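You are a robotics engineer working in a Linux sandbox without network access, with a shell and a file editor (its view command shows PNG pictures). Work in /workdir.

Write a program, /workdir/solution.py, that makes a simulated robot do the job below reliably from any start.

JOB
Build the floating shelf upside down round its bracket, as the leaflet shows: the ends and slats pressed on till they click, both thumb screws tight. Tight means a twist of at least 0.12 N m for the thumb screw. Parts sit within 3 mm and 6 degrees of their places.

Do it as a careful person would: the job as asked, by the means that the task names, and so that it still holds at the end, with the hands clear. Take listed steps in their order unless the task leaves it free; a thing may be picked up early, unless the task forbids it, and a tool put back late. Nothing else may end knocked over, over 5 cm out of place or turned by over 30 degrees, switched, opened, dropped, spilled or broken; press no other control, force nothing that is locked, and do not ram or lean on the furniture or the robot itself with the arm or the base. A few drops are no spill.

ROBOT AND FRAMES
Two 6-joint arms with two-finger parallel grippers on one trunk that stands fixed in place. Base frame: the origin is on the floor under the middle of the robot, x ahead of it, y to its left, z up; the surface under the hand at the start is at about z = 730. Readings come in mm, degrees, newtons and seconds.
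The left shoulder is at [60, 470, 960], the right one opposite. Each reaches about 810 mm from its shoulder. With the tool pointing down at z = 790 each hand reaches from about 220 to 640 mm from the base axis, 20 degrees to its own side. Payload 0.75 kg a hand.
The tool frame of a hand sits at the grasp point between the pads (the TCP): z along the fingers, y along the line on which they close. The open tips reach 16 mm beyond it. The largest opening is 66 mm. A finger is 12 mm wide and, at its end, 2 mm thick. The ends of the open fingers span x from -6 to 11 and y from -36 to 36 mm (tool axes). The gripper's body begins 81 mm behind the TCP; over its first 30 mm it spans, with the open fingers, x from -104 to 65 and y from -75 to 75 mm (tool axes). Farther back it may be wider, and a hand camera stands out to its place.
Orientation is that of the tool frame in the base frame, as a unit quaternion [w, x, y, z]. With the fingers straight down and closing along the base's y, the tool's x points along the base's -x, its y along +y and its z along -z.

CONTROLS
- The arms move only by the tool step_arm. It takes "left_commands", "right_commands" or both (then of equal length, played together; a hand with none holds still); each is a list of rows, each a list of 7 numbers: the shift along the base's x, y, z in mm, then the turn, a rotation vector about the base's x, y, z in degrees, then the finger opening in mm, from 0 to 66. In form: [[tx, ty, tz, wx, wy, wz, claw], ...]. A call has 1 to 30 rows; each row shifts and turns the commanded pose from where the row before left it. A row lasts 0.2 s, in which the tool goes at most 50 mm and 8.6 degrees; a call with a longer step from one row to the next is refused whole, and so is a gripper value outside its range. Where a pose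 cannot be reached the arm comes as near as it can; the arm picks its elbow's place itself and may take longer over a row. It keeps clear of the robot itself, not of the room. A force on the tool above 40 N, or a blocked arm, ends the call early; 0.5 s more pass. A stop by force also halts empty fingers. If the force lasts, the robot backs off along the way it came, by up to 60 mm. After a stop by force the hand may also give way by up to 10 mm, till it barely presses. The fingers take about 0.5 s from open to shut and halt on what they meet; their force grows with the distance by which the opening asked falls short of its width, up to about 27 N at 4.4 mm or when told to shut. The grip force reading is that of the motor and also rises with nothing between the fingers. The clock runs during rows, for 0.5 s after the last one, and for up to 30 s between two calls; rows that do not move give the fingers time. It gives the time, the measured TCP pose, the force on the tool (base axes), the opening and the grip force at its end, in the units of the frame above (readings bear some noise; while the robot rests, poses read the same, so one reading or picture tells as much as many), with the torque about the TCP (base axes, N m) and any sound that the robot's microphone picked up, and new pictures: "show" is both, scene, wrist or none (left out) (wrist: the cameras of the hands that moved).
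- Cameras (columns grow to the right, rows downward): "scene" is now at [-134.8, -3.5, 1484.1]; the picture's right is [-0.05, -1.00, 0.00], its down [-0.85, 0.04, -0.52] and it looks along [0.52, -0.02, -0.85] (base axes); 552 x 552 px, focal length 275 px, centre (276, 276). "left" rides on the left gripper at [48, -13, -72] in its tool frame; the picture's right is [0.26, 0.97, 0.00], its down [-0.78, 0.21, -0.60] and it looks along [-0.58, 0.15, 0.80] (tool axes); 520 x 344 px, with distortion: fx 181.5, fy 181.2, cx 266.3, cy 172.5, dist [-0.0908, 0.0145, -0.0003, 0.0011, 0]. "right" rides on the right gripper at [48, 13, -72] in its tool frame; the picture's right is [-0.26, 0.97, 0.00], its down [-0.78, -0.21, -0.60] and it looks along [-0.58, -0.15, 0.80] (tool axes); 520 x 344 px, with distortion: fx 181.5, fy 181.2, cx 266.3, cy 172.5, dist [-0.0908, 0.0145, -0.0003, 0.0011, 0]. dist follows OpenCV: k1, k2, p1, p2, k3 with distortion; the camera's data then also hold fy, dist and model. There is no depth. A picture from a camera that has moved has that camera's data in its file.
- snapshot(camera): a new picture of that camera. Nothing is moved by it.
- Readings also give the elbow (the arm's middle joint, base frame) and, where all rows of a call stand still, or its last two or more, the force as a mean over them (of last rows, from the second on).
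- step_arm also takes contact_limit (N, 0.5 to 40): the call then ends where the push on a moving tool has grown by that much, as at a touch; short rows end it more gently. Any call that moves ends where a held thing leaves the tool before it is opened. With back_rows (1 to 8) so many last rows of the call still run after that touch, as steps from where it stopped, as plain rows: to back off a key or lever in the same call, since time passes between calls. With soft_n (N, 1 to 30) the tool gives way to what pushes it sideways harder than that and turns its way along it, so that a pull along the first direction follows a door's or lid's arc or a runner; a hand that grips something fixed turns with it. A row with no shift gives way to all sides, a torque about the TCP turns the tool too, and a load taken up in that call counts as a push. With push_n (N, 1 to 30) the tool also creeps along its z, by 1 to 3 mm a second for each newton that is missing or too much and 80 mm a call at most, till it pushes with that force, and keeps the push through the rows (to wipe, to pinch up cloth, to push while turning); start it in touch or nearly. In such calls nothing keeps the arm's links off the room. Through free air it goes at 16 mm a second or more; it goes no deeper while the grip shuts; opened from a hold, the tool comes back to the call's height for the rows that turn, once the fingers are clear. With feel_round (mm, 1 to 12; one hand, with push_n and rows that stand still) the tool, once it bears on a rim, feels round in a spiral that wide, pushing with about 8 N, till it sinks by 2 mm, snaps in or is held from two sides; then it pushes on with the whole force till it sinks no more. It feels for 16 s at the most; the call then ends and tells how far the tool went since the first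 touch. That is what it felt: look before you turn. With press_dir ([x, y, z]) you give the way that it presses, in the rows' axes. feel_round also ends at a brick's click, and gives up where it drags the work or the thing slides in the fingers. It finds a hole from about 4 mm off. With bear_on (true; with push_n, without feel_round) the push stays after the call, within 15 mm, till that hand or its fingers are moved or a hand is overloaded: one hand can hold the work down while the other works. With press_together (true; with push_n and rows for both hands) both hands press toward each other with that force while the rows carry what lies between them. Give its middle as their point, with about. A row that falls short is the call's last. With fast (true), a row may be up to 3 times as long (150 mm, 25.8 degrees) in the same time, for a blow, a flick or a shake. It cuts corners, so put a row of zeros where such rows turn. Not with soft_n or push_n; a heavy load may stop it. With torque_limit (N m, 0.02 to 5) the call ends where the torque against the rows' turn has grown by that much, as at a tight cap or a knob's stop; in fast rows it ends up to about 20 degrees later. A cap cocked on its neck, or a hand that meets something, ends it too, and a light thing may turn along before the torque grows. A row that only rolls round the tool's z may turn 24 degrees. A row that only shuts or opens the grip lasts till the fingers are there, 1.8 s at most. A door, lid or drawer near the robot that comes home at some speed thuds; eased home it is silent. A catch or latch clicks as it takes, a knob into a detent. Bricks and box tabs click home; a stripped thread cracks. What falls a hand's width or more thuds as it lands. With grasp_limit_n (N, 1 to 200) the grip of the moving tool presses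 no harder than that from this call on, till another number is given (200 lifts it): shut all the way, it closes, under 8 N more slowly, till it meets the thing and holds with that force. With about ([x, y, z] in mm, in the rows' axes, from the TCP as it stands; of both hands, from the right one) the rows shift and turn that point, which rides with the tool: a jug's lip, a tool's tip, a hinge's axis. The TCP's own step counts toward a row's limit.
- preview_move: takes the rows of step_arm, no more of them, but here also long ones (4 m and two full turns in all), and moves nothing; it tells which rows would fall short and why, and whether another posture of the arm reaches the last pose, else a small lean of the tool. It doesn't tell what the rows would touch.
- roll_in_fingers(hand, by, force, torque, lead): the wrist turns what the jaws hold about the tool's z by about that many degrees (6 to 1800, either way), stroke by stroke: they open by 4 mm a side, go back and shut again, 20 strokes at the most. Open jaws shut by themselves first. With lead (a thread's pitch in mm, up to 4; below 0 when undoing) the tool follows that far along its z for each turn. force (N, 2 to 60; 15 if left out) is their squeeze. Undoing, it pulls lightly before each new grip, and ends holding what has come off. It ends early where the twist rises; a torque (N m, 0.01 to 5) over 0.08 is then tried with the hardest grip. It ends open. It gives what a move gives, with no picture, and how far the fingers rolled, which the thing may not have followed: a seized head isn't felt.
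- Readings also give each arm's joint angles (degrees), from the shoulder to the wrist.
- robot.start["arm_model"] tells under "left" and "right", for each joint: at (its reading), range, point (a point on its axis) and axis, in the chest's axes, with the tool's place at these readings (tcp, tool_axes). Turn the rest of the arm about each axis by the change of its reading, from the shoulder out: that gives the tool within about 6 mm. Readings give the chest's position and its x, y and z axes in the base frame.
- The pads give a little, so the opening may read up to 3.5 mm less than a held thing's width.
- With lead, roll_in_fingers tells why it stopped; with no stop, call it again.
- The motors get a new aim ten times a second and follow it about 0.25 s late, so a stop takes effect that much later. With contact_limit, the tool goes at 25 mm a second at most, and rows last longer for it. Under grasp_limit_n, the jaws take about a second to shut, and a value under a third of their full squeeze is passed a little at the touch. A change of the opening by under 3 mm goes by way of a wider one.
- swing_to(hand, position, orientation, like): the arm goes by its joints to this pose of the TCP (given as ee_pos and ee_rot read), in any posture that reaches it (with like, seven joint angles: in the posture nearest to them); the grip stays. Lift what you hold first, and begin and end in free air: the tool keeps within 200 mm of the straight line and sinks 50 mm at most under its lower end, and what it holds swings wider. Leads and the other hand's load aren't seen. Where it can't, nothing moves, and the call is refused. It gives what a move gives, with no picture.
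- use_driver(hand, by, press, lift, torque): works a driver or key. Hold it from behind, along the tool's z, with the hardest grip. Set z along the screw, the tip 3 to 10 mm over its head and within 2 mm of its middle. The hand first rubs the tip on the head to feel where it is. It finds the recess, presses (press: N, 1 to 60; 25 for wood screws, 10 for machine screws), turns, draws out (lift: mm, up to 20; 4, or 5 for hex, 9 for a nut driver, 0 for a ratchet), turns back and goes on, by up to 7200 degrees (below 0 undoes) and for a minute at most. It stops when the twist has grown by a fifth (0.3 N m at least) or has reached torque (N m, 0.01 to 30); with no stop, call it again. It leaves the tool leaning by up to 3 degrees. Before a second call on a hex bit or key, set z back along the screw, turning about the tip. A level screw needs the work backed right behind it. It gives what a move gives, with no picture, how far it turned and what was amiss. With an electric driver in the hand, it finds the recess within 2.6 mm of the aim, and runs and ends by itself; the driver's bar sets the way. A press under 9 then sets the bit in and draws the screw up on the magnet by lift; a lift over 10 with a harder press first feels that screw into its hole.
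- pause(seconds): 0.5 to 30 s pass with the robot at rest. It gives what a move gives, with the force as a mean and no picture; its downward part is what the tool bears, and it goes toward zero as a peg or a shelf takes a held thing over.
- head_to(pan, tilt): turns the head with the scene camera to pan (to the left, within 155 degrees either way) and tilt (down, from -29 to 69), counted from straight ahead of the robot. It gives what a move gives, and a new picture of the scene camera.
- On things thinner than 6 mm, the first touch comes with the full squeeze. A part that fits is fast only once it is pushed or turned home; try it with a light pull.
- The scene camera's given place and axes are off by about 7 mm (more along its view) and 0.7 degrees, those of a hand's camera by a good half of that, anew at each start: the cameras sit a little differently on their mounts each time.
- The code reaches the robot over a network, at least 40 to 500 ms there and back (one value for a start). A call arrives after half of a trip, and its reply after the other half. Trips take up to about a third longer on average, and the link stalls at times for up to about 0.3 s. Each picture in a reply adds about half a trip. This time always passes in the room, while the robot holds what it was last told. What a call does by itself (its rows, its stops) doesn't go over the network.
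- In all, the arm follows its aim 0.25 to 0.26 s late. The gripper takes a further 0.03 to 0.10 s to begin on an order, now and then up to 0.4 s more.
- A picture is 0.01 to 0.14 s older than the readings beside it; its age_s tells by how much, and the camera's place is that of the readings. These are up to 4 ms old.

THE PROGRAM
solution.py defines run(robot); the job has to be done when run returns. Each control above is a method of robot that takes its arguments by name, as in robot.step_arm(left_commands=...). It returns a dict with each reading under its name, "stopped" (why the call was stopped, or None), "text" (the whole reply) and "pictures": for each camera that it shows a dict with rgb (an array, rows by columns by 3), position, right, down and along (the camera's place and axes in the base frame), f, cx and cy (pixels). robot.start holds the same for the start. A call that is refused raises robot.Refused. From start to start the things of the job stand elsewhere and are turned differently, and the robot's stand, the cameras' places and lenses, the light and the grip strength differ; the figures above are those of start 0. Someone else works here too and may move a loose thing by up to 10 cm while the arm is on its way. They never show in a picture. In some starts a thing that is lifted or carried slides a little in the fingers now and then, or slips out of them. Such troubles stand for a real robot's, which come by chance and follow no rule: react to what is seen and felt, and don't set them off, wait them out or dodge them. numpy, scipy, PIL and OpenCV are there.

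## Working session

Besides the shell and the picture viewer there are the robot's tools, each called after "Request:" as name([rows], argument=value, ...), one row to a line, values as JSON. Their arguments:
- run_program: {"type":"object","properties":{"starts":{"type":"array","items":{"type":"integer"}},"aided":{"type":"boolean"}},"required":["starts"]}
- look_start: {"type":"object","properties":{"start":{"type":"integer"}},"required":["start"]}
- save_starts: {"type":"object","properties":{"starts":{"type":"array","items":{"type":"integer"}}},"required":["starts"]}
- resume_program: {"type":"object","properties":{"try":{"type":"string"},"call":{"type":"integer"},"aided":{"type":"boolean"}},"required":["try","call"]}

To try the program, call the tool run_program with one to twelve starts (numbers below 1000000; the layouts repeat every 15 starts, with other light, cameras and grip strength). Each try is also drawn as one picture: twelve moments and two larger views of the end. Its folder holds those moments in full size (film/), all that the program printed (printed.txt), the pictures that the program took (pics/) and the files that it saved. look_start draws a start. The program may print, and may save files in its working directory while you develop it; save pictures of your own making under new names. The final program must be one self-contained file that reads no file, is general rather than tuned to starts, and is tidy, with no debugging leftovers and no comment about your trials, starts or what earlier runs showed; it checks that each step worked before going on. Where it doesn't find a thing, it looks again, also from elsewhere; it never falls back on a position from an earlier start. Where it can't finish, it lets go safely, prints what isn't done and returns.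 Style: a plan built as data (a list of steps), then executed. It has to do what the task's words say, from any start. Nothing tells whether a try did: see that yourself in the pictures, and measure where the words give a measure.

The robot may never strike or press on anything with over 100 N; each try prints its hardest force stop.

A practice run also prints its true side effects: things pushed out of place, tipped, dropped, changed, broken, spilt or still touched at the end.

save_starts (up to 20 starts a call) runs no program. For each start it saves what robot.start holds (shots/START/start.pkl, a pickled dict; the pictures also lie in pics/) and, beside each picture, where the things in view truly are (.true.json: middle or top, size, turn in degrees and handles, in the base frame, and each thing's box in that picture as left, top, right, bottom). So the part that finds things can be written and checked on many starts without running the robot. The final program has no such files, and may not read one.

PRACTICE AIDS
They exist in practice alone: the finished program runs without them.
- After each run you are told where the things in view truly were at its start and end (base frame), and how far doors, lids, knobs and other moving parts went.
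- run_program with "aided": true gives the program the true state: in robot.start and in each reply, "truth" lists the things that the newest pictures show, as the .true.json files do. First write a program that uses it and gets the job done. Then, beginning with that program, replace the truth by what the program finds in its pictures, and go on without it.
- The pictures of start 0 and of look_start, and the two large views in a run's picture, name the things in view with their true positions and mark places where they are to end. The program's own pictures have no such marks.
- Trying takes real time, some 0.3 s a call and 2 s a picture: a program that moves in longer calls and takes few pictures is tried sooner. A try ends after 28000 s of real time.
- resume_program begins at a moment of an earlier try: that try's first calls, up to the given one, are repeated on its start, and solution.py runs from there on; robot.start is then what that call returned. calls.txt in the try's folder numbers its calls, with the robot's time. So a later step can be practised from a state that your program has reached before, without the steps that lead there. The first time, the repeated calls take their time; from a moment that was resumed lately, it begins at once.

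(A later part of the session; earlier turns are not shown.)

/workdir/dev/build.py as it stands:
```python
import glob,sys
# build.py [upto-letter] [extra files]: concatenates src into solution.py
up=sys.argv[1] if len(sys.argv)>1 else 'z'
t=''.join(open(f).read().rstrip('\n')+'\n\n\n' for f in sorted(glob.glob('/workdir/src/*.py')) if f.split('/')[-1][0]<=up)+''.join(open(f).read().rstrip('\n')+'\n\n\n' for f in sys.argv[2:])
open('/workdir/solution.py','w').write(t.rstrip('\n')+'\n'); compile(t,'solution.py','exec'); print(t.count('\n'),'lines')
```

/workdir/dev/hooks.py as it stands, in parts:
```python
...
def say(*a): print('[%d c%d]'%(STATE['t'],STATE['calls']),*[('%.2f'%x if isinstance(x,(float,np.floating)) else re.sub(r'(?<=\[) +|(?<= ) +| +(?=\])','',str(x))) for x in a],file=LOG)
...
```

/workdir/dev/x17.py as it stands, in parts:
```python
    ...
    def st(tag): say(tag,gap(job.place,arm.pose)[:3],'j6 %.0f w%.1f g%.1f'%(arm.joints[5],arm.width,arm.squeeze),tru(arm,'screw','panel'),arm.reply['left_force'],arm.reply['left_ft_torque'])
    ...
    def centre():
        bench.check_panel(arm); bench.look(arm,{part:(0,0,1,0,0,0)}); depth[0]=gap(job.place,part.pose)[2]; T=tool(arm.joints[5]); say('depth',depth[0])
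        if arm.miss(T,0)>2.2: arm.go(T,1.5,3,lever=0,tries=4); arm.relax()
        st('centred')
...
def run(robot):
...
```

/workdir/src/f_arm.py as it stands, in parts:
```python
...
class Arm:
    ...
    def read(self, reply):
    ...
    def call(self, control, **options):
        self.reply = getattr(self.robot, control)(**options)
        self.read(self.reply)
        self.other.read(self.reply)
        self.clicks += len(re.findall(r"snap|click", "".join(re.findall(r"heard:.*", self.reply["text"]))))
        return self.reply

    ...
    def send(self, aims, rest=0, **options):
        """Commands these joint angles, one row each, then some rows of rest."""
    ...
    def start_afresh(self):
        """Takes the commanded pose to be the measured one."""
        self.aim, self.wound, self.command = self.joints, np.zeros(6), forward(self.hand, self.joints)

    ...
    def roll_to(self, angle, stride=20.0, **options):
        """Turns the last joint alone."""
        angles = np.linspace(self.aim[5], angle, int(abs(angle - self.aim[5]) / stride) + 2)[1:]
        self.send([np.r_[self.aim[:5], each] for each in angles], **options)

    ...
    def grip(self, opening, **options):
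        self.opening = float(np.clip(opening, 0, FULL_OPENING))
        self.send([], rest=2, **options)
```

```bash
cd /workdir; cat dev/x13.py dev/x14.py dev/x15.py dev/x17.py dev/lib.py dev/mont.py
```

```text
def fetch(bench,name,seat,keep_out=[],lift_=0):
    panel=bench.panel; seats=[seat@turn(Z,a) for a in ((0,) if name=='bracket' else (0,180))]
    for _ in range(3):
        parts=[p for p in bench.parts if p.name==name and p.on is None]; goals=[Stop(bench,parts[0],panel.pose@s,1,lift_) for s in seats]
        stray=[p for p in parts if norm(p.pose[:3,3]-goals[0].place[:3,3])<15]
        if stray: parts=stray; goals=[Stop(bench,parts[0],panel.pose@s,1,lift_) for s in seats]
        cost,arm,grasp,part,s=min([(*choose_grasp(Stop(bench,p,p.pose),g),p,s) for p in parts for g,s in zip(goals,seats)],key=lambda o:o[0])
        if arm:
            say('PICK',name,cost,arm.hand,gap(np.eye(4),grasp.pose)); pick(bench,arm,part,grasp); lift(bench,arm); return arm,s
        t=time.process_time(); cost,arm,grasp,place,part=min([(*best_spot(bench,p,keep_out,goals),p) for p in parts],key=lambda o:o[0]); say('VIA',name,cost,arm and arm.hand,place[:3,3],heading(place),time.process_time()-t)
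        pick(bench,arm,part,grasp); lift(bench,arm); put_down(bench,arm,place)
def fit_part(bench,name,seat,how,lift_=0):
    for _ in range(3):
        arm,s=fetch(bench,name,seat,lift_=lift_)
        if how(Seating(bench,arm,s)): return
    raise Trouble(name)
def first_stage(robot):
    bench=setup(robot); panel=bench.panel
    target=bench.board.pose@shift(16,{50:-25,-50:20,-100:35,-150:-35}.get(round(bench.board.pose[1,3]),0),0)
    lane=[Body(Shape([(-60,60,-170,170,0,40)]),[Link(between(panel.pose,target,k))]) for k in (0,.5,1)]
    for part in bench.parts:
        if part.name in('rib','end','screw','spar') and min(b.shape.clearance(carry(inverse(b.pose)@part.pose,part.shape.points)).min() for b in lane)<4:
            cost,arm,grasp,place=best_spot(bench,part,lane); say('CLEAR',part.name,cost,arm and arm.hand,place[:3,3],heading(place))
            pick(bench,arm,part,grasp); lift(bench,arm); put_down(bench,arm,place)
    drag(bench,target); say('dragged',gap(target,panel.pose)); save(bench,'drag')
    for y in GROOVES: fit_part(bench,'rib',shift(-4,y,5),seat_rib)
    save(bench,'ribs')
    fit_part(bench,'spar',shift(-4,0,10)@turn(Z,90),seat_spar); save(bench,'spar')
    for y in DOWELS: fit_part(bench,'end',shift(-4,y,10),seat_end)
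    for a in bench.arms: park(bench,a)
    save(bench,'ends'); return bench
def seat_bracket(job):
    arm,bench=job.arm,job.bench; job.signs=np.ones(3); part=job.part
    def tip(): return carry(inverse(job.place)@part.pose,[(50,-110,16),(50,110,16)])-[(50,-110,16),(50,110,16)]
    def st(tag): say(tag,*tip(),'pitch %.1f'%gap(job.place,part.pose)[4],tru(arm,'bracket','spar','panel'),arm.reply[arm.hand+'_force'])
    x0=-51.5; pitch=2.5
    def at(x,y,z,p): return tool_for(arm,job.place@shift(x+50,y,z+16)@turn(Y,p)@shift(-50,0,-16))
    travel(bench,arm,at(x0-14,0,25,pitch),8); bench.check_panel(arm); st('above')
    for n in range(6):
        y=(0,1,-1,0,2,-2)[n]
        arm.glide(at(x0-9,y,8,pitch),4); bench.check_panel(arm); arm.glide(at(x0-4,y,3,pitch),3); bench.look(arm); st('near')
        for k in range(7):
            x=x0+min(k,3)*1.0-.5; z=2.5-k*.8
            arm.through([at(x,y+d,z,pitch) for d in (.7,-.7,0)],push=np.zeros(6)); st(' feel %.1f %.1f'%(x,z))
        arm.glide(at(x0+8,y,-1,pitch),1.5,push=np.zeros(6)); st('in?')
        before=bench.panel.pose; bench.check_panel(arm); say('panel moved',gap(before,bench.panel.pose),*tip())
        if tip()[:,0].min()>x0+4: break
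    for x in (-30,-20,-10,-3,1):
        arm.glide(at(x,0,-(x-x0)*.03,pitch),2); st('slide'); bench.check_panel(arm)
    job.bear([job.offset+(1,0,0)]*3,2); st('down')
    let_go(bench,arm,bench.panel); arm.grip(66); r=is_seated(bench,arm,part,job.seat); st('done'); part.put(job.place,bench.panel); return True
def run(robot):
  try:
    bench=first_stage(robot)
    fit_part(bench,'bracket',shift(-8.5,0,10.3),seat_bracket)
    for a in bench.arms: park(bench,a)
    save(bench,'bracket')
  except Exception: say(traceback.format_exc())
def press(bench,point,forces=(5,9,14)):
    tools=np.array([shift(*point)@turn(Z,a)@turn(Y,p)@DOWN@shift(-3.5,0,-16.3) for a in range(0,360,15) for p in (0,10,-10,20,-20)])
    costs=np.array([strain(arm,tools)+(1+tools[:,2,2])*30 for arm in bench.arms]); side,k=np.unravel_index(costs.argmin(),costs.shape); arm=bench.arms[side]; tool=tools[k]
    park(bench,arm.other); arm.opening=FULL_OPENING; travel(bench,arm,moved(tool,40*Z),8); before=bench.panel.pose; bench.check_panel(arm); tool=bench.panel.pose@inverse(before)@tool
    arm.grip(0); arm.glide(moved(tool,3*Z),4); clicks=arm.clicks
    for f in forces:
        at=moved(tool,Z*(arm.pose-tool)[2,3]); arm.through([at]*3,push=load(arm,-f*Z,tool[:3,3]-16*Z)); say('press',f,(arm.pose-tool)[:3,3],tru(arm,'slat'),arm.reply[arm.hand+'_force'])
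        if arm.clicks>clicks: break
    arm.through([arm.pose]*2); arm.glide(moved(arm.pose,45*Z),6); arm.grip(FULL_OPENING); bench.check_panel(arm)
    return arm.clicks>clicks
def seat_slat(job):
    arm,bench,part=job.arm,job.bench,job.part; dips=(0,-3.5); key='plain' if part.name=='slat' else 'drilled'
    job.hover(np.array([0,-.5,8.]),dips,40)
    def st(): say('   ',tru(arm,key,'panel'))
    job.bear([(0,0)]*3,2.5,dips); st()
    for r in (.8,1.4,2.0,1.0):
        job.bear([(r*np.cos(a),r*np.sin(a)) for a in np.arange(1,9)*np.pi/4],3,dips); st()
        if job.clicked: break
    bench.look(arm); job.leave(); st()
    for y in (150,-150):
        say('CLICK',press(bench,carry(bench.panel.pose,(job.seat[0,3],y,48))))
    part.put(job.place,bench.panel); return True
def seat_screw(job):
    arm,bench,part=job.arm,job.bench,job.part
    job.hover(np.array([0,0,6.])-1*job.out,(0,0),40)
    job.bear([-job.out]*3,2)
    for r in (.7,1.2,1.7,2.2,2.7,1.5):
        if job.offset[2]<-2: break
        job.bear([(r*np.cos(a),r*np.sin(a)) for a in np.arange(1,9)*np.pi/4],2.5)
    job.bear([job.offset]*3,4); job.bear([job.offset]*3,4); bench.look(arm); job.bear([job.offset]*2,1)
    z=job.offset[2]; let_go(bench,arm,bench.panel); part.put(job.place@shift(0,0,z),bench.panel); arm.grip(66); bench.look(arm,{part:(1,1,2,3,3,0)}); say('stands',gap(job.place,part.pose),tru(arm,'screw'))
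    z=job.offset[2]; part.put(job.place@shift(0,0,z),bench.panel)
    tools=np.array([part.pose@shift(0,0,37.8)@turn(Z,a)@DOWN for a in range(0,360,15)])
    costs=np.array([strain(a,tools)+abs(a.joints_for(tools)[:,5])/100 for a in bench.arms]); costs[np.isnan(costs)]=np.inf; side,k=np.unravel_index(costs.argmin(),costs.shape); arm=bench.arms[side]
    rel_=inverse(part.pose)@tools[k]; park(bench,arm.other); travel(bench,arm,moved(part.pose@rel_,40*Z),8); bench.check_panel(arm); arm.opening=36
    arm.glide(moved(part.pose@rel_,15*Z),5); bench.look(arm); arm.go(part.pose@rel_,1.2,4,tries=6); say('at',gap(part.pose@rel_,arm.pose)); save(bench,'turn%d'%STATE['n'])
    for n in range(5):
        r=arm.call('roll_in_fingers',hand=arm.hand,by=720,force=15,torque=0.2,lead=1.0); arm.aim=arm.joints; arm.opening=arm.width
        say('rolled',gap(part.pose,arm.pose)[:3],arm.width,arm.joints); bench.look(arm); say(tru(arm,'screw','panel'),[ (x['centre'],x['yaw']) for x in STATE['truth'] if 'screw' in x['name']])
    arm.grip(40); arm.glide(moved(arm.pose,45*Z),6); return True
def short_stage(robot):
    bench=setup(robot); panel=bench.panel
    target=bench.board.pose@shift(16,{50:-25,-50:20,-100:35,-150:-35}.get(round(bench.board.pose[1,3]),0),0)
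    drag(bench,target); say('dragged',gap(target,panel.pose))
    for y in DOWELS: fit_part(bench,'end',shift(-4,y,10),seat_end)
    save(bench,'ends'); return bench
def run(robot):
  try:
    bench=short_stage(robot)
    for name,x in (('slat',24),('drilled',-32)): fit_part(bench,name,shift(x,0,42)@turn(Z,90),seat_slat,7)
    save(bench,'slats')
    for y in ARMS[::-1]: fit_part(bench,'screw',shift(-32,y,48),seat_screw)
  except Exception: say(traceback.format_exc())
def seat_screw(job):
    arm,bench,part=job.arm,job.bench,job.part
    def st(tag): say(tag,gap(job.place,arm.pose)[:3],'j6 %.0f w%.1f g%.1f'%(arm.joints[5],arm.width,arm.squeeze),tru(arm,'screw','panel'),arm.reply['left_force'],arm.reply['left_ft_torque'])
    def insert():
        job.hover(np.array([0,0,3.]),(0,0),40)
        for r in (0,.7,1.2,1.7,2.2,2.7,1.5):
            job.bear([(r*np.cos(a),r*np.sin(a)) for a in np.arange(1,7)*np.pi/3],1.5)
            if job.offset[2]<-2: break
        for z in (-8,-13,-16): arm.glide(job.tool((0,0,z)),1.5); st('down')
        job.bear([(0,0)]*2,1); st('rest')
        z=job.offset[2]; let_go(bench,arm,bench.panel); part.put(job.place@shift(0,0,-14),bench.panel); arm.grip(66); bench.check_panel(arm); bench.look(arm,{part:(.2,.2,4,.3,.3,0)}); say('stands',gap(job.place,part.pose),tru(arm,'screw'))
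        part.put(job.place@shift(0,0,-14),bench.panel)
    def tool(j6):
        q=arm.joints_for(job.place@shift(0,0,depth[0]+38)@DOWN); q[5]=j6; return arm.true_pose(q)
    depth=[-14]
    def centre():
        bench.check_panel(arm); bench.look(arm,{part:(0,0,1,0,0,0)}); depth[0]=gap(job.place,part.pose)[2]; T=tool(arm.joints[5]); say('depth',depth[0])
        if arm.miss(T,0)>2.2: arm.go(T,1.5,3,lever=0,tries=4); arm.relax()
        st('centred')
    insert()
    arm.opening=66; travel(bench,arm,moved(tool(-160),30*Z),8); bench.check_panel(arm); arm.opening=42; arm.glide(moved(tool(-160),8*Z),4)
    for n in range(9):
        centre()
        arm.grip(0,grasp_limit_n=7)
        try: arm.roll_to(160)
        except Trouble: pass
        st('own'); done=abs(arm.reply['left_ft_torque'][2])>.13
        arm.grip(42); arm.roll_to(-160)
        if done: break
    centre()
    for g in (7,10,13,16):
        arm.grip(0,grasp_limit_n=g); st('grip')
        for k in range(3): arm.roll_to(arm.aim[5]+15,3); st(' tighten')
    arm.grip(42,grasp_limit_n=200); return True
def run(robot):
  try:
    bench=restore(robot,'/workdir/runs/025_start12/state_turn76.pkl'); arm=bench.left
    bench.parts.remove([p for p in bench.parts if p.name=='screw' and p.on][0])
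    arm.grip(66); arm.glide(moved(arm.pose,50*Z))
    say(arm.joints); arm.pin_command(); say(arm.joints,gap(arm.command,forward('left',arm.joints)))
    bench.check_panel(arm); bench.check_panel(arm)
    arm.opening=30; travel(bench,arm,shift(484,115,850)@turn(Z,0)@turn(Y,-10)@DOWN); arm.grip(12)
    arm.glide(moved(arm.pose,(0,0,809-arm.pose[2,3])),4); arm.glide(moved(arm.pose,(20,-80,0)),4); arm.glide(moved(arm.pose,(-20,30,50))); arm.grip(66); bench.check_panel(arm); say(tru(arm,'screw','panel'))
    fit_part(bench,'screw',shift(-32,110,48),seat_screw)
  except Exception: say(traceback.format_exc())
import glob,pickle,sys,time,os
for _f in sorted(glob.glob('/workdir/src/*.py')): exec(compile(open(_f).read(),_f,'exec'))
np.set_printoptions(precision=2,suppress=True,linewidth=190)
def camT(pic):
    u,_,v=np.linalg.svd(np.stack([pic['right'],pic['down'],pic['along']],1)); return pose(u@v,pic['position'])
def readT(st,h):
    q=st[h+'_ee_rot']; return pose(Rotation.from_quat([*q[1:],q[0]]).as_matrix(),st[h+'_ee_pos'])
def draw(view,bodies=None,s=1.2,rot=True,text='',gamma=1):
    im=cv2.resize(np.ascontiguousarray(view.rgb[...,::-1]),None,fx=s,fy=s,interpolation=cv2.INTER_CUBIC)
    if gamma!=1: im=(255*(im/255.)**gamma).astype(np.uint8)
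    for m in gather([view],bodies,2,3 if s>1.5 else 4):
        hit=(m.strength*np.exp(-.5*(m.offsets/.9)**4)).max(1)
        for p,h in zip(m.pixels,hit): cv2.circle(im,tuple(np.int32(((p+.5)*s-.5)*16)),12,(0,255,0) if h>.3 else (255,0,255),-1,cv2.LINE_AA,4)
    if rot and view.rgb.shape[0]!=view.rgb.shape[1]: im=np.ascontiguousarray(im[::-1,::-1])
    cv2.putText(im,str(text),(4,14),0,.5,(0,255,255),1)
    return im
def sheet(ims,cols,name='/workdir/pics/a.png'):
    h=max(i.shape[0] for i in ims); w=max(i.shape[1] for i in ims)
    W=np.zeros((h*((len(ims)+cols-1)//cols),w*cols,3),np.uint8)
    for k,i in enumerate(ims): W[k//cols*h:k//cols*h+i.shape[0],k%cols*w:k%cols*w+i.shape[1]]=i
    cv2.imwrite(name,W)
def survey(s): return [e for e in pickle.load(open(glob.glob(f'/workdir/runs/00[67]_start{s}/log.pkl')[0],'rb')) if 'pic' in e]
def truths(L):
    th={}
    for e in L:
        for x in e['truth'] or []: th[(x['name'],tuple(x['centre']))]=x
    return list(th.values())
def true_bodies(th):
    B=[]
    for x in th:
        c=x['centre']; n=x['name']; z=x['foot_top_z'][0]; k=None
        if x['tilt']: continue
        if 'rib' in n: k='RIB',shift(c[0],c[1],z)@turn(Z,x['yaw']+90)
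        if 'spar' in n: k='SPAR',shift(c[0],c[1],z)@turn(Z,x['yaw'])
        if 'end piece' in n: k='END',shift(c[0],c[1],z)@turn(Z,x['yaw']+90)
        if 'slat' in n: k=('DRILLED' if 'drill' in n and 'DRILLED' in globals() else 'SLAT'),shift(c[0],c[1],z)@turn(Z,x['yaw'])
        if 'panel' in n: k='PANEL',shift(c[0],c[1],z)@turn(Z,x['yaw']+90)
        if 'board' in n: k='BOARD',shift(c[0],c[1],739)@turn(Z,x['yaw']+90)
        if 'bracket' in n and 'BRACKET' in globals(): k='BRACKET',shift(c[0],c[1],z)@turn(Z,x['yaw']+90)
        if 'screw' in n and 'SCREW' in globals(): k='SCREW',shift(c[0],c[1],z)
        if k: b=Body(globals()[k[0]],[Link(k[1])]); b.name=k[0]; B.append(b)
    return B
MOUNTS=pickle.load(open('/workdir/dev/mounts.pkl','rb'))
def hand_view(e,s,B,mount=None):
    h=e['cam']; t=Link(readT(e['state'],h)); w=e['state'][h+'_gripper_width']
    v=View(e['pic'],[t,mount or Link(MOUNTS[s,h])],B+[Body(FINGER,[t,Link(finger_pose(sd,w))],1.0) for sd in (-1,1)]); v.tool=t; v.read=t.value; v.h=h; v.q=np.delete(e['state'][h+'_joint angles'],2); return v
def ortho(v,T,ur,vr,s=4,grid=10,gamma=1,text=''):
    U,W=np.meshgrid(np.arange(ur[0],ur[1],1/s),np.arange(vr[1],vr[0],-1/s)); P=carry(inverse(v.pose)@T,np.stack([U,W,0*U],-1))
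    uv=v.project(P).astype(np.float32); uv[P[...,2]<10]=-9
    im=cv2.remap(np.ascontiguousarray(v.rgb[...,::-1]),uv,None,cv2.INTER_CUBIC); im=(255*(im/255.)**gamma).astype(np.uint8)
    for u in range(int(np.ceil(ur[0]/grid))*grid,int(ur[1]),grid):
        x=int(round((u-ur[0])*s)); im[::3,x]=(255,0,0) ; 
        if u%(2*grid)==0: cv2.putText(im,str(u),(x+1,im.shape[0]-3),0,.35,(0,0,255))
    for w in range(int(np.ceil(vr[0]/grid))*grid+0,int(vr[1]),grid):
        y=min(int(round((vr[1]-w)*s)),im.shape[0]-1); im[y,::3]=(255,0,0)
        if w%(2*grid)==0: cv2.putText(im,str(w),(1,y-1),0,.35,(0,0,255))
    cv2.putText(im,str(text),(30,12),0,.45,(0,255,255))
    return im
def plot(series,w=400,h=260,title='',xr=None,yr=None,lines=True):
    im=np.full((h,w,3),255,np.uint8); X_=np.concatenate([s[0] for s in series]); Y_=np.concatenate([s[1] for s in series])
    x0,x1=xr or (X_.min(),X_.max()+1e-9); y0,y1=yr or (Y_.min(),Y_.max()+1e-9)
    f=lambda x,y:(int(40+(x-x0)/(x1-x0)*(w-50)),int(h-20-(y-y0)/(y1-y0)*(h-40)))
    for v in np.linspace(y0,y1,5): cv2.line(im,f(x0,v),f(x1,v),(220,220,220)); cv2.putText(im,'%.2f'%v,(0,f(x0,v)[1]+3),0,.35,(0,0,0))
    for v in np.linspace(x0,x1,5): cv2.putText(im,'%.1f'%v,(f(v,y0)[0]-15,h-5),0,.35,(0,0,0))
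    for k,s in enumerate(series):
        c=[(255,0,0),(0,0,255),(0,160,0),(200,0,200),(0,160,200),(100,100,100),(200,160,0),(0,0,0)][k%8]; P=[f(x,y) for x,y in zip(*s)]
        for a,b in zip(P,P[1:]):
            if lines: cv2.line(im,a,b,c,1,cv2.LINE_AA)
        for a in P: cv2.circle(im,a,2,c,-1)
    cv2.putText(im,title,(45,12),0,.45,(0,0,0)); return im
SHAPES=dict(rib=RIB,spar=SPAR,end=END,drilled=DRILLED,slat=SLAT,panel=PANEL,bracket=BRACKET,screw=SCREW)
def load_view(f):
    d=pickle.load(open(f,'rb')); tool=Link(d['tool']); parts=[]
    class A: link=tool
    for n,P,on in d['parts']:
        p=Part(n,SHAPES[n.split()[0]],P); parts.append(p)
        if on=='arm': p.put(P,A)
    fingers=[Body(FINGER,[tool,Link(finger_pose(s,d['width']))],1.0) for s in (-1,1)]
    v=View(dict(rgb=d['rgb'],f=d['focal'][0],fy=d['focal'][1],cx=d['centre'][0]+.5,cy=d['centre'][1]+.5,dist=d['dist']),[tool,Link(d['mount'])],[Body(BOARD,[Link(d['board'])])]+parts+fingers)
    v.tool=tool; v.parts=parts; v.held=next((p for p in parts if p.on),None); v.fingers=fingers; v.d=d
    return v
def zoom(v,box,s=4,bodies=None,text=''):
    im=draw(v,bodies,s=s,rot=False)[box[1]*s:box[3]*s,box[0]*s:box[2]*s]; im=np.ascontiguousarray(im[::-1,::-1]); cv2.putText(im,str(text),(4,14),0,.5,(0,255,255),1); return im
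import sys
from PIL import Image, ImageDraw
# usage: mont.py out cols scale rot files...
out,cols,scale,rot=sys.argv[1],int(sys.argv[2]),float(sys.argv[3]),int(sys.argv[4]); fs=sys.argv[5:]
ims=[]
for f in fs:
    crop=None
    if ':' in f:
        f,c=f.split(':'); crop=tuple(map(int,c.split(',')))
    im=Image.open(f).convert('RGB')
    if crop: im=im.crop(crop)
    if rot: im=im.rotate(rot,expand=True)
    im=im.resize((int(im.width*scale),int(im.height*scale)),Image.BICUBIC)
    ImageDraw.Draw(im).text((3,3),f.split('/')[-1],fill=(255,255,0))
    ims.append(im)
w=max(i.width for i in ims); h=max(i.height for i in ims)
W=Image.new('RGB',(w*cols,h*((len(ims)+cols-1)//cols)))
for k,i in enumerate(ims): W.paste(i,((k%cols)*w,(k//cols)*h))
W.save(out)
```

View /workdir/start0/pics/000_scene.png

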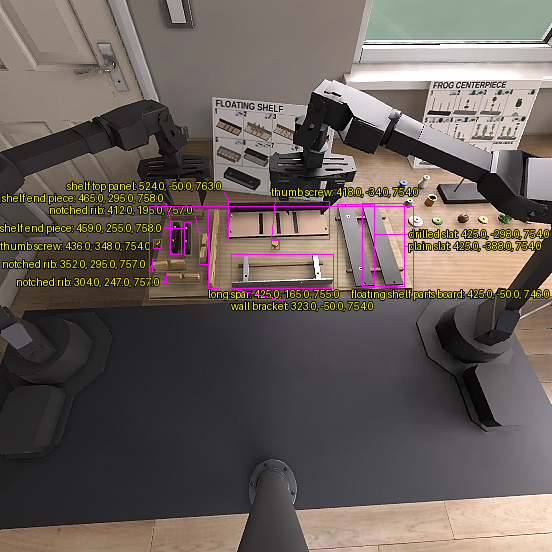

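```bash
cd /workdir; ls runs | tail -20; grep -h -A1 "roll_in" runs/02[5-9]*/dev.txt runs/03*/dev.txt | cut -c1-330 | head -50
```

```text
017_start1
018_start1
019_start1
020_start1
021_start1
022_start1
023_start1
023_start12
023_start9
024_start1
024_start12
025_start12
025_start6
026_start12
027_start12
028_start12
029_start12
030_start12
031_start12
032_start12
[499 c292]  >> roll_in_fingers the arm has no room for the strokes fingers rolled: 153.0 | strokes: 5 | stopped: the arm has no room for the strokes
[499 c292] rolled [-2.35 0.11 34.] 21.40 [-44.55 50.53 58.41 0.78 70.01 174.96]
--
[531 c294]  >> roll_in_fingers the arm has no room for the strokes fingers rolled: 3.0 | strokes: 3 | stopped: the arm has no room for the strokes
[531 c294] rolled [-3.84 1.91 31.88] 21.40 [-44.75 50.09 59.71 1.28 69.23 175.19]
--
[571 c296]  >> roll_in_fingers the arm has no room for the strokes fingers rolled: 86.0 | strokes: 4 | stopped: the arm has no room for the strokes
[571 c296] rolled [-4.51 0.34 32.62] 21.40 [-44.69 50.04 59.64 0.55 69.36 131.11]
--
[595 c298]  >> roll_in_fingers the arm has no room for the strokes fingers rolled: 16.0 | strokes: 3 | stopped: the arm has no room for the strokes
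[595 c298] rolled [-4.28 -1.27 34.32] 21.40 [-44.65 50.08 59.22 0.31 69.92 151.8]
--
[639 c300]  >> roll_in_fingers the arm has no room for the strokes fingers rolled: 238.0 | strokes: 5 | stopped: the arm has no room for the strokes
[639 c300] rolled [-3.49 -1.56 35.7] 21.50 [-44.76 50.24 58.68 0.75 70.64 175.39]
--
[571 c363]  >> roll_in_fingers None fingers rolled: 120.0 | strokes: 2
[571 c363] rif [-0.92 -0.61 40.14] j6 20 w34.6 g0.2 s(499,22,799)y-179t96 s(469,90,788)y7t0 p(500,-20,763)y-91t0 [1.5, -1.5, -0.2] [-0.02, -0.09, 0.02]
--
[580 c365]  >> roll_in_fingers None fingers rolled: 120.0 | strokes: 2
[580 c365] rif [0.35 -3.74 39.34] j6 140 w34.7 g0.0 s(503,21,799)y-175t96 s(475,89,788)y-112t0 p(503,-22,763)y-92t0 [5.3, -5.1, 0.3] [0.16, 0.09, -0.01]
--
[612 c367]  >> roll_in_fingers the arm has no room for the strokes fingers rolled: 63.0 | strokes: 4 | stopped: the arm has no room for the strokes
[612 c367] rif [2.35 -6.1 36.75] j6 175 w21.7 g10.3 s(501,21,799)y140t96 s(471,90,788)y-171t0 p(500,-21,763)y-91t0 [-0.5, 0.7, -0.1] [-0.24, -0.06, 0.0]
--
[592 c357]  >> roll_in_fingers the arm has no room for the strokes fingers rolled: 313.0 | strokes: 5 | stopped: the arm has no room for the strokes
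[592 c357] rif [3. 0.43 17.76] j6 175 w22.0 g12.7 s(502,11,799)y121t96 s(468,83,789)y-131t0 p(500,-27,763)y-90t0 [3.9, -3.3, 3.1] [0.11, 0.3, 0.04]
--
[681 c418]  >> roll_in_fingers the jaws are shut, and hold nothing fingers rolled: 0.0 | strokes: 0 | stopped: the jaws are shut, and hold nothing
[681 c418] rif [0.95 -1.4 24.15] j6 -160 w0.0 g16.3 s(436,108,785)y-137t0 p(482,3,763)y-83t0 [-3.7, 2.8, 1.4] [-0.03, -0.04, -0.01]
--
[691 c423]  >> roll_in_fingers the jaws are shut, and hold nothing fingers rolled: 0.0 | strokes: 0 | stopped: the jaws are shut, and hold nothing
[691 c423] rif [-0.99 0.85 26.13] j6 -160 w0.1 g15.8 s(436,108,785)y-137t0 p(482,3,763)y-83t0 [-7.6, 8.0, 0.0] [-0.14, -0.18, -0.01]
--
[701 c427]  >> roll_in_fingers the jaws are shut, and hold nothing fingers rolled: 0.0 | strokes: 0 | stopped: the jaws are shut, and hold nothing
[701 c427] rif [0.55 -0.31 25.08] j6 -160 w0.0 g15.6 s(436,108,785)y-137t0 p(482,3,763)y-83t0 [-6.4, 6.4, 0.1] [-0.12, -0.12, 0.01]
```

```bash
cd /workdir; grep -v "look" runs/032*/dev.txt | cut -c1-220 | tail -62
```

```text
[474 c295] [-43.95 48.31 54.61 -0.6 76.01 3.22]
[475 c296] [-43.89 48.2 54.78 -0.68 76.16 3.3] [4.61 0.01 24.68 0.16 2.42 -0.01]
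[496 c307] s(506,0,799)y119t96 s(576,342,754)y-126t0 p(502,-28,763)y-91t0
[496 c307] PICK screw 0.70 left [1.5 -0.87 37.35 -170.76 45.76 14.94]
[523 c326] hover [0. 0. 3.] [0.4 1.81 4.13]
[525 c327]  bear (np.float64(0.0), np.float64(-0.0)) 1.50 [0.31 -0.01 2.06 -0.12 0.07 -0.37] s(471,83,806)y180t2
[527 c328]  bear (np.float64(0.7), np.float64(-1.7145055188062944e-16)) 1.50 [0.67 -0.24 -0.93 -0.25 -0.14 0.25] s(471,83,803)y-180t2
[529 c329]  bear (np.float64(1.2), np.float64(-2.9391523179536476e-16)) 1.50 [1.16 0.45 -3.34 -0.26 -0.14 0.14] s(471,82,800)y-180t2
[530 c330] down [1.64 -0.18 31.03] j6 -15 w21.7 g25.5 s(471,82,797)y-180t2 p(502,-28,763)y-90t0 [2.5, -3.1, 1.1] [0.17, 0.15, -0.01]
[532 c331] down [2.56 -1.07 23.72] j6 -14 w21.7 g26.3 s(470,83,790)y-180t1 p(502,-27,763)y-90t0 [-0.5, 0.3, 2.9] [0.23, 0.19, -0.03]
[533 c332] down [2.46 -1.27 22.52] j6 -14 w21.7 g25.7 s(470,83,789)y-180t0 p(502,-27,763)y-90t0 [0.5, -0.6, 8.0] [0.21, 0.24, 0.03]
[534 c333]  bear (0, 0) 1 [0.13 -0.24 -15.57 0.03 0.02 0.07] s(470,83,788)y180t0
[534 c333] rest [2.46 -1.27 22.42] j6 -14 w21.7 g25.8 s(470,83,788)y180t0 p(502,-27,763)y-90t0 [-0.4, -1.2, 8.5] [0.28, 0.25, 0.02]
[539 c338] stands [0.04 0.07 -14.26 -0. 0.18 0.] s(470,83,789)y180t0
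[549 c343] depth -14.51
[554 c345] centred [0.43 -0.45 24.56] j6 -160 w42.0 g0.1 s(470,83,789)y180t0 p(502,-27,763)y-90t0 [1.6, -2.6, 0.3] [0.16, 0.09, -0.01]
[561 c347] own [0.01 -1.14 22.53] j6 159 w22.1 g6.1 s(471,84,788)y-139t0 p(502,-26,763)y-91t0 [4.0, -2.3, -0.4] [0.08, 0.1, 0.04]
[566 c352] depth -14.26
[566 c352] centred [1.04 -0.45 21.77] j6 -159 w42.2 g0.1 s(471,84,788)y-139t0 p(502,-26,763)y-91t0 [4.5, -6.3, -0.4] [0.07, 0.18, -0.04]
[576 c354] own [0.94 -2.33 22.11] j6 159 w22.0 g6.7 s(471,86,788)y-97t0 p(502,-24,763)y-91t0 [-7.9, 8.5, 0.7] [-0.06, -0.14, 0.05]
[581 c358] depth -15.33
[581 c358] centred [0.63 0.65 21.76] j6 -160 w42.1 g0.1 s(471,86,787)y-98t0 p(502,-25,763)y-91t0 [3.5, -3.6, -0.4] [0.07, 0.09, 0.01]
[589 c360] own [0.09 0.12 22.79] j6 159 w21.7 g6.5 s(471,85,788)y-54t1 p(502,-25,764)y-90t1 [3.3, -2.3, -2.0] [0.11, 0.12, 0.03]
[595 c364] depth -15.99
[595 c364] centred [-0.66 0.66 23.25] j6 -160 w41.8 g0.1 s(470,85,786)y-54t0 p(502,-25,763)y-91t0 [-3.6, 4.2, -0.9] [-0.18, -0.15, 0.03]
[603 c366] own [-0.83 -0.58 22.99] j6 159 w21.1 g6.2 s(470,86,785)y-11t0 p(501,-25,763)y-91t0 [-4.8, 3.3, 0.2] [0.06, 0.08, 0.0]
[608 c370] depth -17.37
[616 c375] centred [-0.5 0.1 21.11] j6 -160 w42.3 g0.1 s(470,86,785)y-11t0 p(501,-25,763)y-91t0 [5.7, -4.7, 0.2] [0.19, 0.13, 0.02]
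[623 c377] own [-0.98 -0.41 21.78] j6 159 w21.7 g5.1 s(471,86,784)y36t0 p(501,-24,763)y-91t0 [7.2, -6.3, 4.2] [0.17, 0.22, 0.04]
[628 c381] depth -17.99
[628 c381] centred [1.22 -0.55 19.76] j6 -160 w42.3 g0.1 s(471,86,784)y35t0 p(501,-24,763)y-91t0 [4.7, -4.2, -0.9] [0.11, 0.15, 0.01]
[637 c383] own [-0.81 -0.16 24.13] j6 160 w20.6 g6.6 s(473,86,783)y86t0 p(503,-25,763)y-91t0 [-2.4, 0.9, 0.2] [0.15, 0.13, 0.0]
[642 c388] depth -19.00
[651 c393] centred [-2.97 0.72 23.06] j6 -160 w41.7 g0.1 s(473,86,783)y86t0 p(503,-25,763)y-91t0 [3.1, -2.2, 0.8] [0.1, 0.26, 0.04]
[656 c395]  >> step_arm stopped in row 14 (left hand): the held thing left the tool; the commanded pose is now the measured one stopped in row 14 (left hand): the held thing left the tool; the commanded pose is now the m
[656 c395] own [-5.83 -4.63 22.35] j6 79 w10.5 g0.3 s(471,81,783)y-56t0 p(501,-30,763)y-91t0 [-4.5, 5.3, 0.0] [-0.11, -0.13, -0.01]
[661 c400] depth -18.52
[670 c405] centred [0.83 -1.39 17.39] j6 -159 w41.9 g0.1 s(475,79,783)y-57t0 p(504,-32,763)y-92t0 [1.7, -0.8, 0.1] [-0.07, 0.04, -0.01]
[674 c407]  >> step_arm stopped in row 6 (left hand): the held thing left the tool; the commanded pose is now the measured one stopped in row 6 (left hand): the held thing left the tool; the commanded pose is now the mea
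[674 c407] own [-3.13 -5.29 23.42] j6 -93 w12.9 g0.0 s(466,78,783)y-57t0 p(499,-32,763)y-90t0 [-4.0, 3.3, -0.1] [-0.1, -0.11, -0.03]
[676 c411] depth -18.49
[683 c414] centred [0. -0.1 19.76] j6 -162 w42.0 g0.0 s(475,71,783)y-59t0 p(504,-40,763)y-91t0 [-0.3, -0.1, 1.5] [0.1, 0.22, -0.03]
[687 c416]  >> step_arm stopped in row 4 (left hand): the held thing left the tool; the commanded pose is now the measured one stopped in row 4 (left hand): the held thing left the tool; the commanded pose is now the mea
[687 c416] own [-3.94 -4.47 19.08] j6 -129 w10.5 g0.6 s(478,71,783)y-60t0 p(506,-41,763)y-92t0 [-7.8, 7.8, 0.2] [-0.13, -0.1, -0.01]
[690 c420] depth -17.38
[690 c420] centred [-0.05 -1.51 21.95] j6 -161 w41.5 g0.0 s(479,70,783)y-60t0 p(506,-41,763)y-92t0 [-7.8, 7.5, 0.8] [-0.14, -0.11, 0.03]
[695 c421] grip [1.19 -0.17 22.83] j6 -161 w0.0 g0.1 s(489,70,783)y-62t0 p(511,-42,763)y-95t0 [-2.8, 1.2, 1.0] [0.22, 0.14, -0.05]
[697 c422]  tighten [0.71 -0.98 19.42] j6 -147 w0.0 g0.0 s(489,70,783)y-62t0 p(511,-42,763)y-95t0 [4.7, -4.7, 2.1] [0.19, 0.12, 0.01]
[699 c423]  tighten [0.61 -1.98 18.95] j6 -131 w0.0 g0.0 s(489,70,783)y-62t0 p(511,-42,763)y-95t0 [1.2, -1.2, 1.1] [0.14, 0.08, -0.03]
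[701 c424]  tighten [1.22 -1.04 18.67] j6 -116 w0.0 g0.1 s(489,70,783)y-62t0 p(511,-42,763)y-95t0 [0.4, -1.8, 0.7] [0.15, 0.07, 0.04]
[702 c425] grip [1.31 -0.94 18.57] j6 -116 w0.0 g0.1 s(489,70,783)y-62t0 p(511,-42,763)y-95t0 [-0.8, 0.2, 0.3] [0.08, 0.03, 0.02]
[704 c426]  tighten [1.33 -0.13 19.21] j6 -101 w0.0 g0.0 s(489,70,783)y-62t0 p(511,-42,763)y-95t0 [-1.4, 0.3, 1.1] [0.1, 0.05, 0.02]
[706 c427]  tighten [1.72 0.38 21.19] j6 -86 w0.0 g0.1 s(489,70,783)y-62t0 p(511,-42,763)y-95t0 [-8.3, 6.3, 1.0] [-0.22, -0.16, 0.04]
[708 c428]  tighten [1.97 -0.11 20.88] j6 -70 w0.0 g0.0 s(489,70,783)y-62t0 p(511,-42,763)y-95t0 [2.0, -2.1, 2.0] [0.23, 0.14, 0.01]
[709 c429] grip [1.97 -0.21 20.68] j6 -70 w0.0 g0.1 s(489,70,783)y-62t0 p(511,-42,763)y-95t0 [1.8, -1.5, 1.7] [0.19, 0.13, 0.03]
[711 c430]  tighten [1.14 0.93 21.88] j6 -55 w0.0 g0.1 s(489,70,783)y-62t0 p(511,-42,763)y-95t0 [4.0, -3.5, 1.6] [0.13, 0.16, 0.01]
[713 c431]  tighten [1.87 0.35 22.22] j6 -40 w0.0 g0.0 s(489,70,783)y-62t0 p(511,-42,763)y-95t0 [2.6, -2.8, 1.6] [0.2, 0.1, 0.04]
[715 c432]  tighten [1.14 1.08 24.16] j6 -25 w0.0 g0.0 s(489,70,783)y-62t0 p(511,-42,763)y-95t0 [-10.0, 7.9, 1.2] [-0.1, -0.18, 0.0]
[716 c433] grip [0.67 0.56 23.95] j6 -25 w0.0 g0.0 s(489,70,783)y-62t0 p(511,-42,763)y-95t0 [-5.5, 6.7, 0.8] [-0.02, 0.03, 0.02]
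[718 c434]  tighten [0.95 -1.24 23.8] j6 -10 w0.0 g0.1 s(489,70,783)y-62t0 p(511,-42,763)y-95t0 [-10.6, 9.3, 0.1] [-0.14, -0.19, 0.03]
[720 c435]  tighten [-0.37 -0.53 24.23] j6 5 w0.0 g0.1 s(489,70,783)y-62t0 p(511,-42,763)y-95t0 [-10.9, 9.2, -0.2] [-0.17, -0.19, 0.05]
[722 c436]  tighten [-0.76 -0.96 23.95] j6 19 w0.0 g0.0 s(489,70,783)y-62t0 p(511,-42,763)y-95t0 [-4.5, 4.9, 0.3] [-0.11, -0.12, -0.03]
```

```bash
cd /workdir; python - <<'E'
s=open('dev/x17.py').read()
a=s.index("    for n in range(9):"); b=s.index("def run(robot)")
s=s[:a]+'''    def tz(): return arm.reply['left_ft_torque'][2]
    def tryit(f,*a,**k):
        try: f(*a,**k); return True
        except Trouble as e: return False
    for n in range(8):
        centre()
        if depth[0]<-18.3: break
        arm.grip(0,grasp_limit_n=14)
        ok=tryit(arm.roll_to,160,torque_limit=.1)
        st('own')
        arm.grip(42); arm.roll_to(-160)
        if not ok and depth[0]<-17: break
    centre(); say('EXP A')
    arm.grip(0,grasp_limit_n=22); st('grip')
    while arm.aim[5]<150:
        arm.send([np.r_[arm.aim[:5],arm.aim[5]+8]],rest=2); st(' step')
        if abs(tz())>.2 or arm.width<18: break
    arm.send([],rest=4); st('hold')
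    say('EXP B'); j=arm.aim[5]
    for k in range(4): arm.send([np.r_[arm.aim[:5],arm.aim[5]-3]],rest=2); st(' back')
    arm.roll_to(max(j-70,-170),10); st('undone'); arm.grip(42); arm.roll_to(-160); centre(); arm.grip(0); st('grip')
    tryit(arm.roll_to,0,5,torque_limit=.15); st('limit'); arm.send([],rest=4); st('hold')
    arm.grip(42); arm.roll_to(0); centre(); arm.grip(0); arm.roll_to(-70,10); st('undone'); arm.grip(42,grasp_limit_n=200); arm.roll_to(-160); centre()
    say('EXP C')
    arm.call('roll_in_fingers',hand=arm.hand,by=200,force=12,torque=0.18,lead=1.0); arm.start_afresh(); arm.opening=42; st('rif'); arm.grip(42); arm.roll_to(-100); centre()
    say('EXP D'); arm.grip(0)
    for k in range(16): arm.send([np.r_[arm.aim[:5],arm.aim[5]+3]],rest=2); st(' step')
    arm.grip(42,grasp_limit_n=200); return True
'''+s[b:]
open('dev/x19.py','w').write(s)
E
python dev/build.py k dev/hooks.py dev/common.py dev/x13.py dev/x19.py
```

```text
1509 lines
```

Request:
resume_program(try="025_start12", call=291, aided=true)

```text
start 12: the program ran to its end; ended at 806 s after 207 calls; force stops 0; side effects: fs screw1 is still touched; picture: runs/033_start12/film.png
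truly, at the start (base frame, mm): notched rib middle [370.0, 220.0, 757.0], turned -87.0 degrees; notched rib middle [374.0, 268.0, 757.0], turned -90.0 degrees; notched rib middle [378.0, 316.0, 757.0], turned -93.0 degrees; long spar middle [475.0, 165.0, 755.0], turned 0.0 degrees; wall bracket middle [373.0, -50.0, 754.0], turned -90.0 degrees; shelf end piece middle [515.0, 235.0, 758.0], turned -92.0 degrees; shelf end piece middle [515.0, 295.0, 758.0], turned -88.0 degrees; plain slat middle [475.0, -388.0, 754.0], turned 0.0 degrees; drilled slat middle [475.0, -298.0, 754.0], turned 0.0 degrees; thumb screw middle [500.0, 348.0, 754.0], turned 158.0 degrees; thumb screw middle [576.0, 342.0, 754.0], turned -126.0 degrees; floating shelf parts board middle [475.0, -50.0, 746.0], turned -90.0 degrees; shelf top panel middle [574.0, -50.0, 763.0], turned -90.0 degrees
truly, at the end (base frame, mm): notched rib middle [370.0, 220.0, 757.0], turned -87.0 degrees; notched rib middle [374.0, 268.0, 757.0], turned -90.0 degrees; notched rib middle [378.0, 316.0, 757.0], turned -93.0 degrees; long spar middle [475.0, 165.0, 755.0], turned 0.0 degrees; wall bracket middle [373.0, -50.0, 754.0], turned -90.0 degrees; shelf end piece middle [498.0, -198.0, 768.0], turned 91.0 degrees; shelf end piece middle [495.0, 128.0, 768.0], turned -90.0 degrees; plain slat middle [525.0, -35.0, 784.0], turned -90.0 degrees; drilled slat middle [469.0, -35.0, 784.0], turned -89.0 degrees; thumb screw middle [516.0, -34.0, 799.0], turned -37.0 degrees; thumb screw middle [468.0, 75.0, 783.0], turned 15.0 degrees; shelf top panel middle [501.0, -35.0, 763.0], turned -90.0 degrees; floating shelf parts board middle [475.0, -50.0, 746.0], turned -90.0 degrees; floating shelf leaflet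 middle [796.0, 38.0, 863.0], turned -97.0 degrees; round foot middle [570.0, -545.0, 739.0], turned -90.0 degrees; finial collar middle [570.0, -625.0, 735.0], turned -90.0 degrees
```

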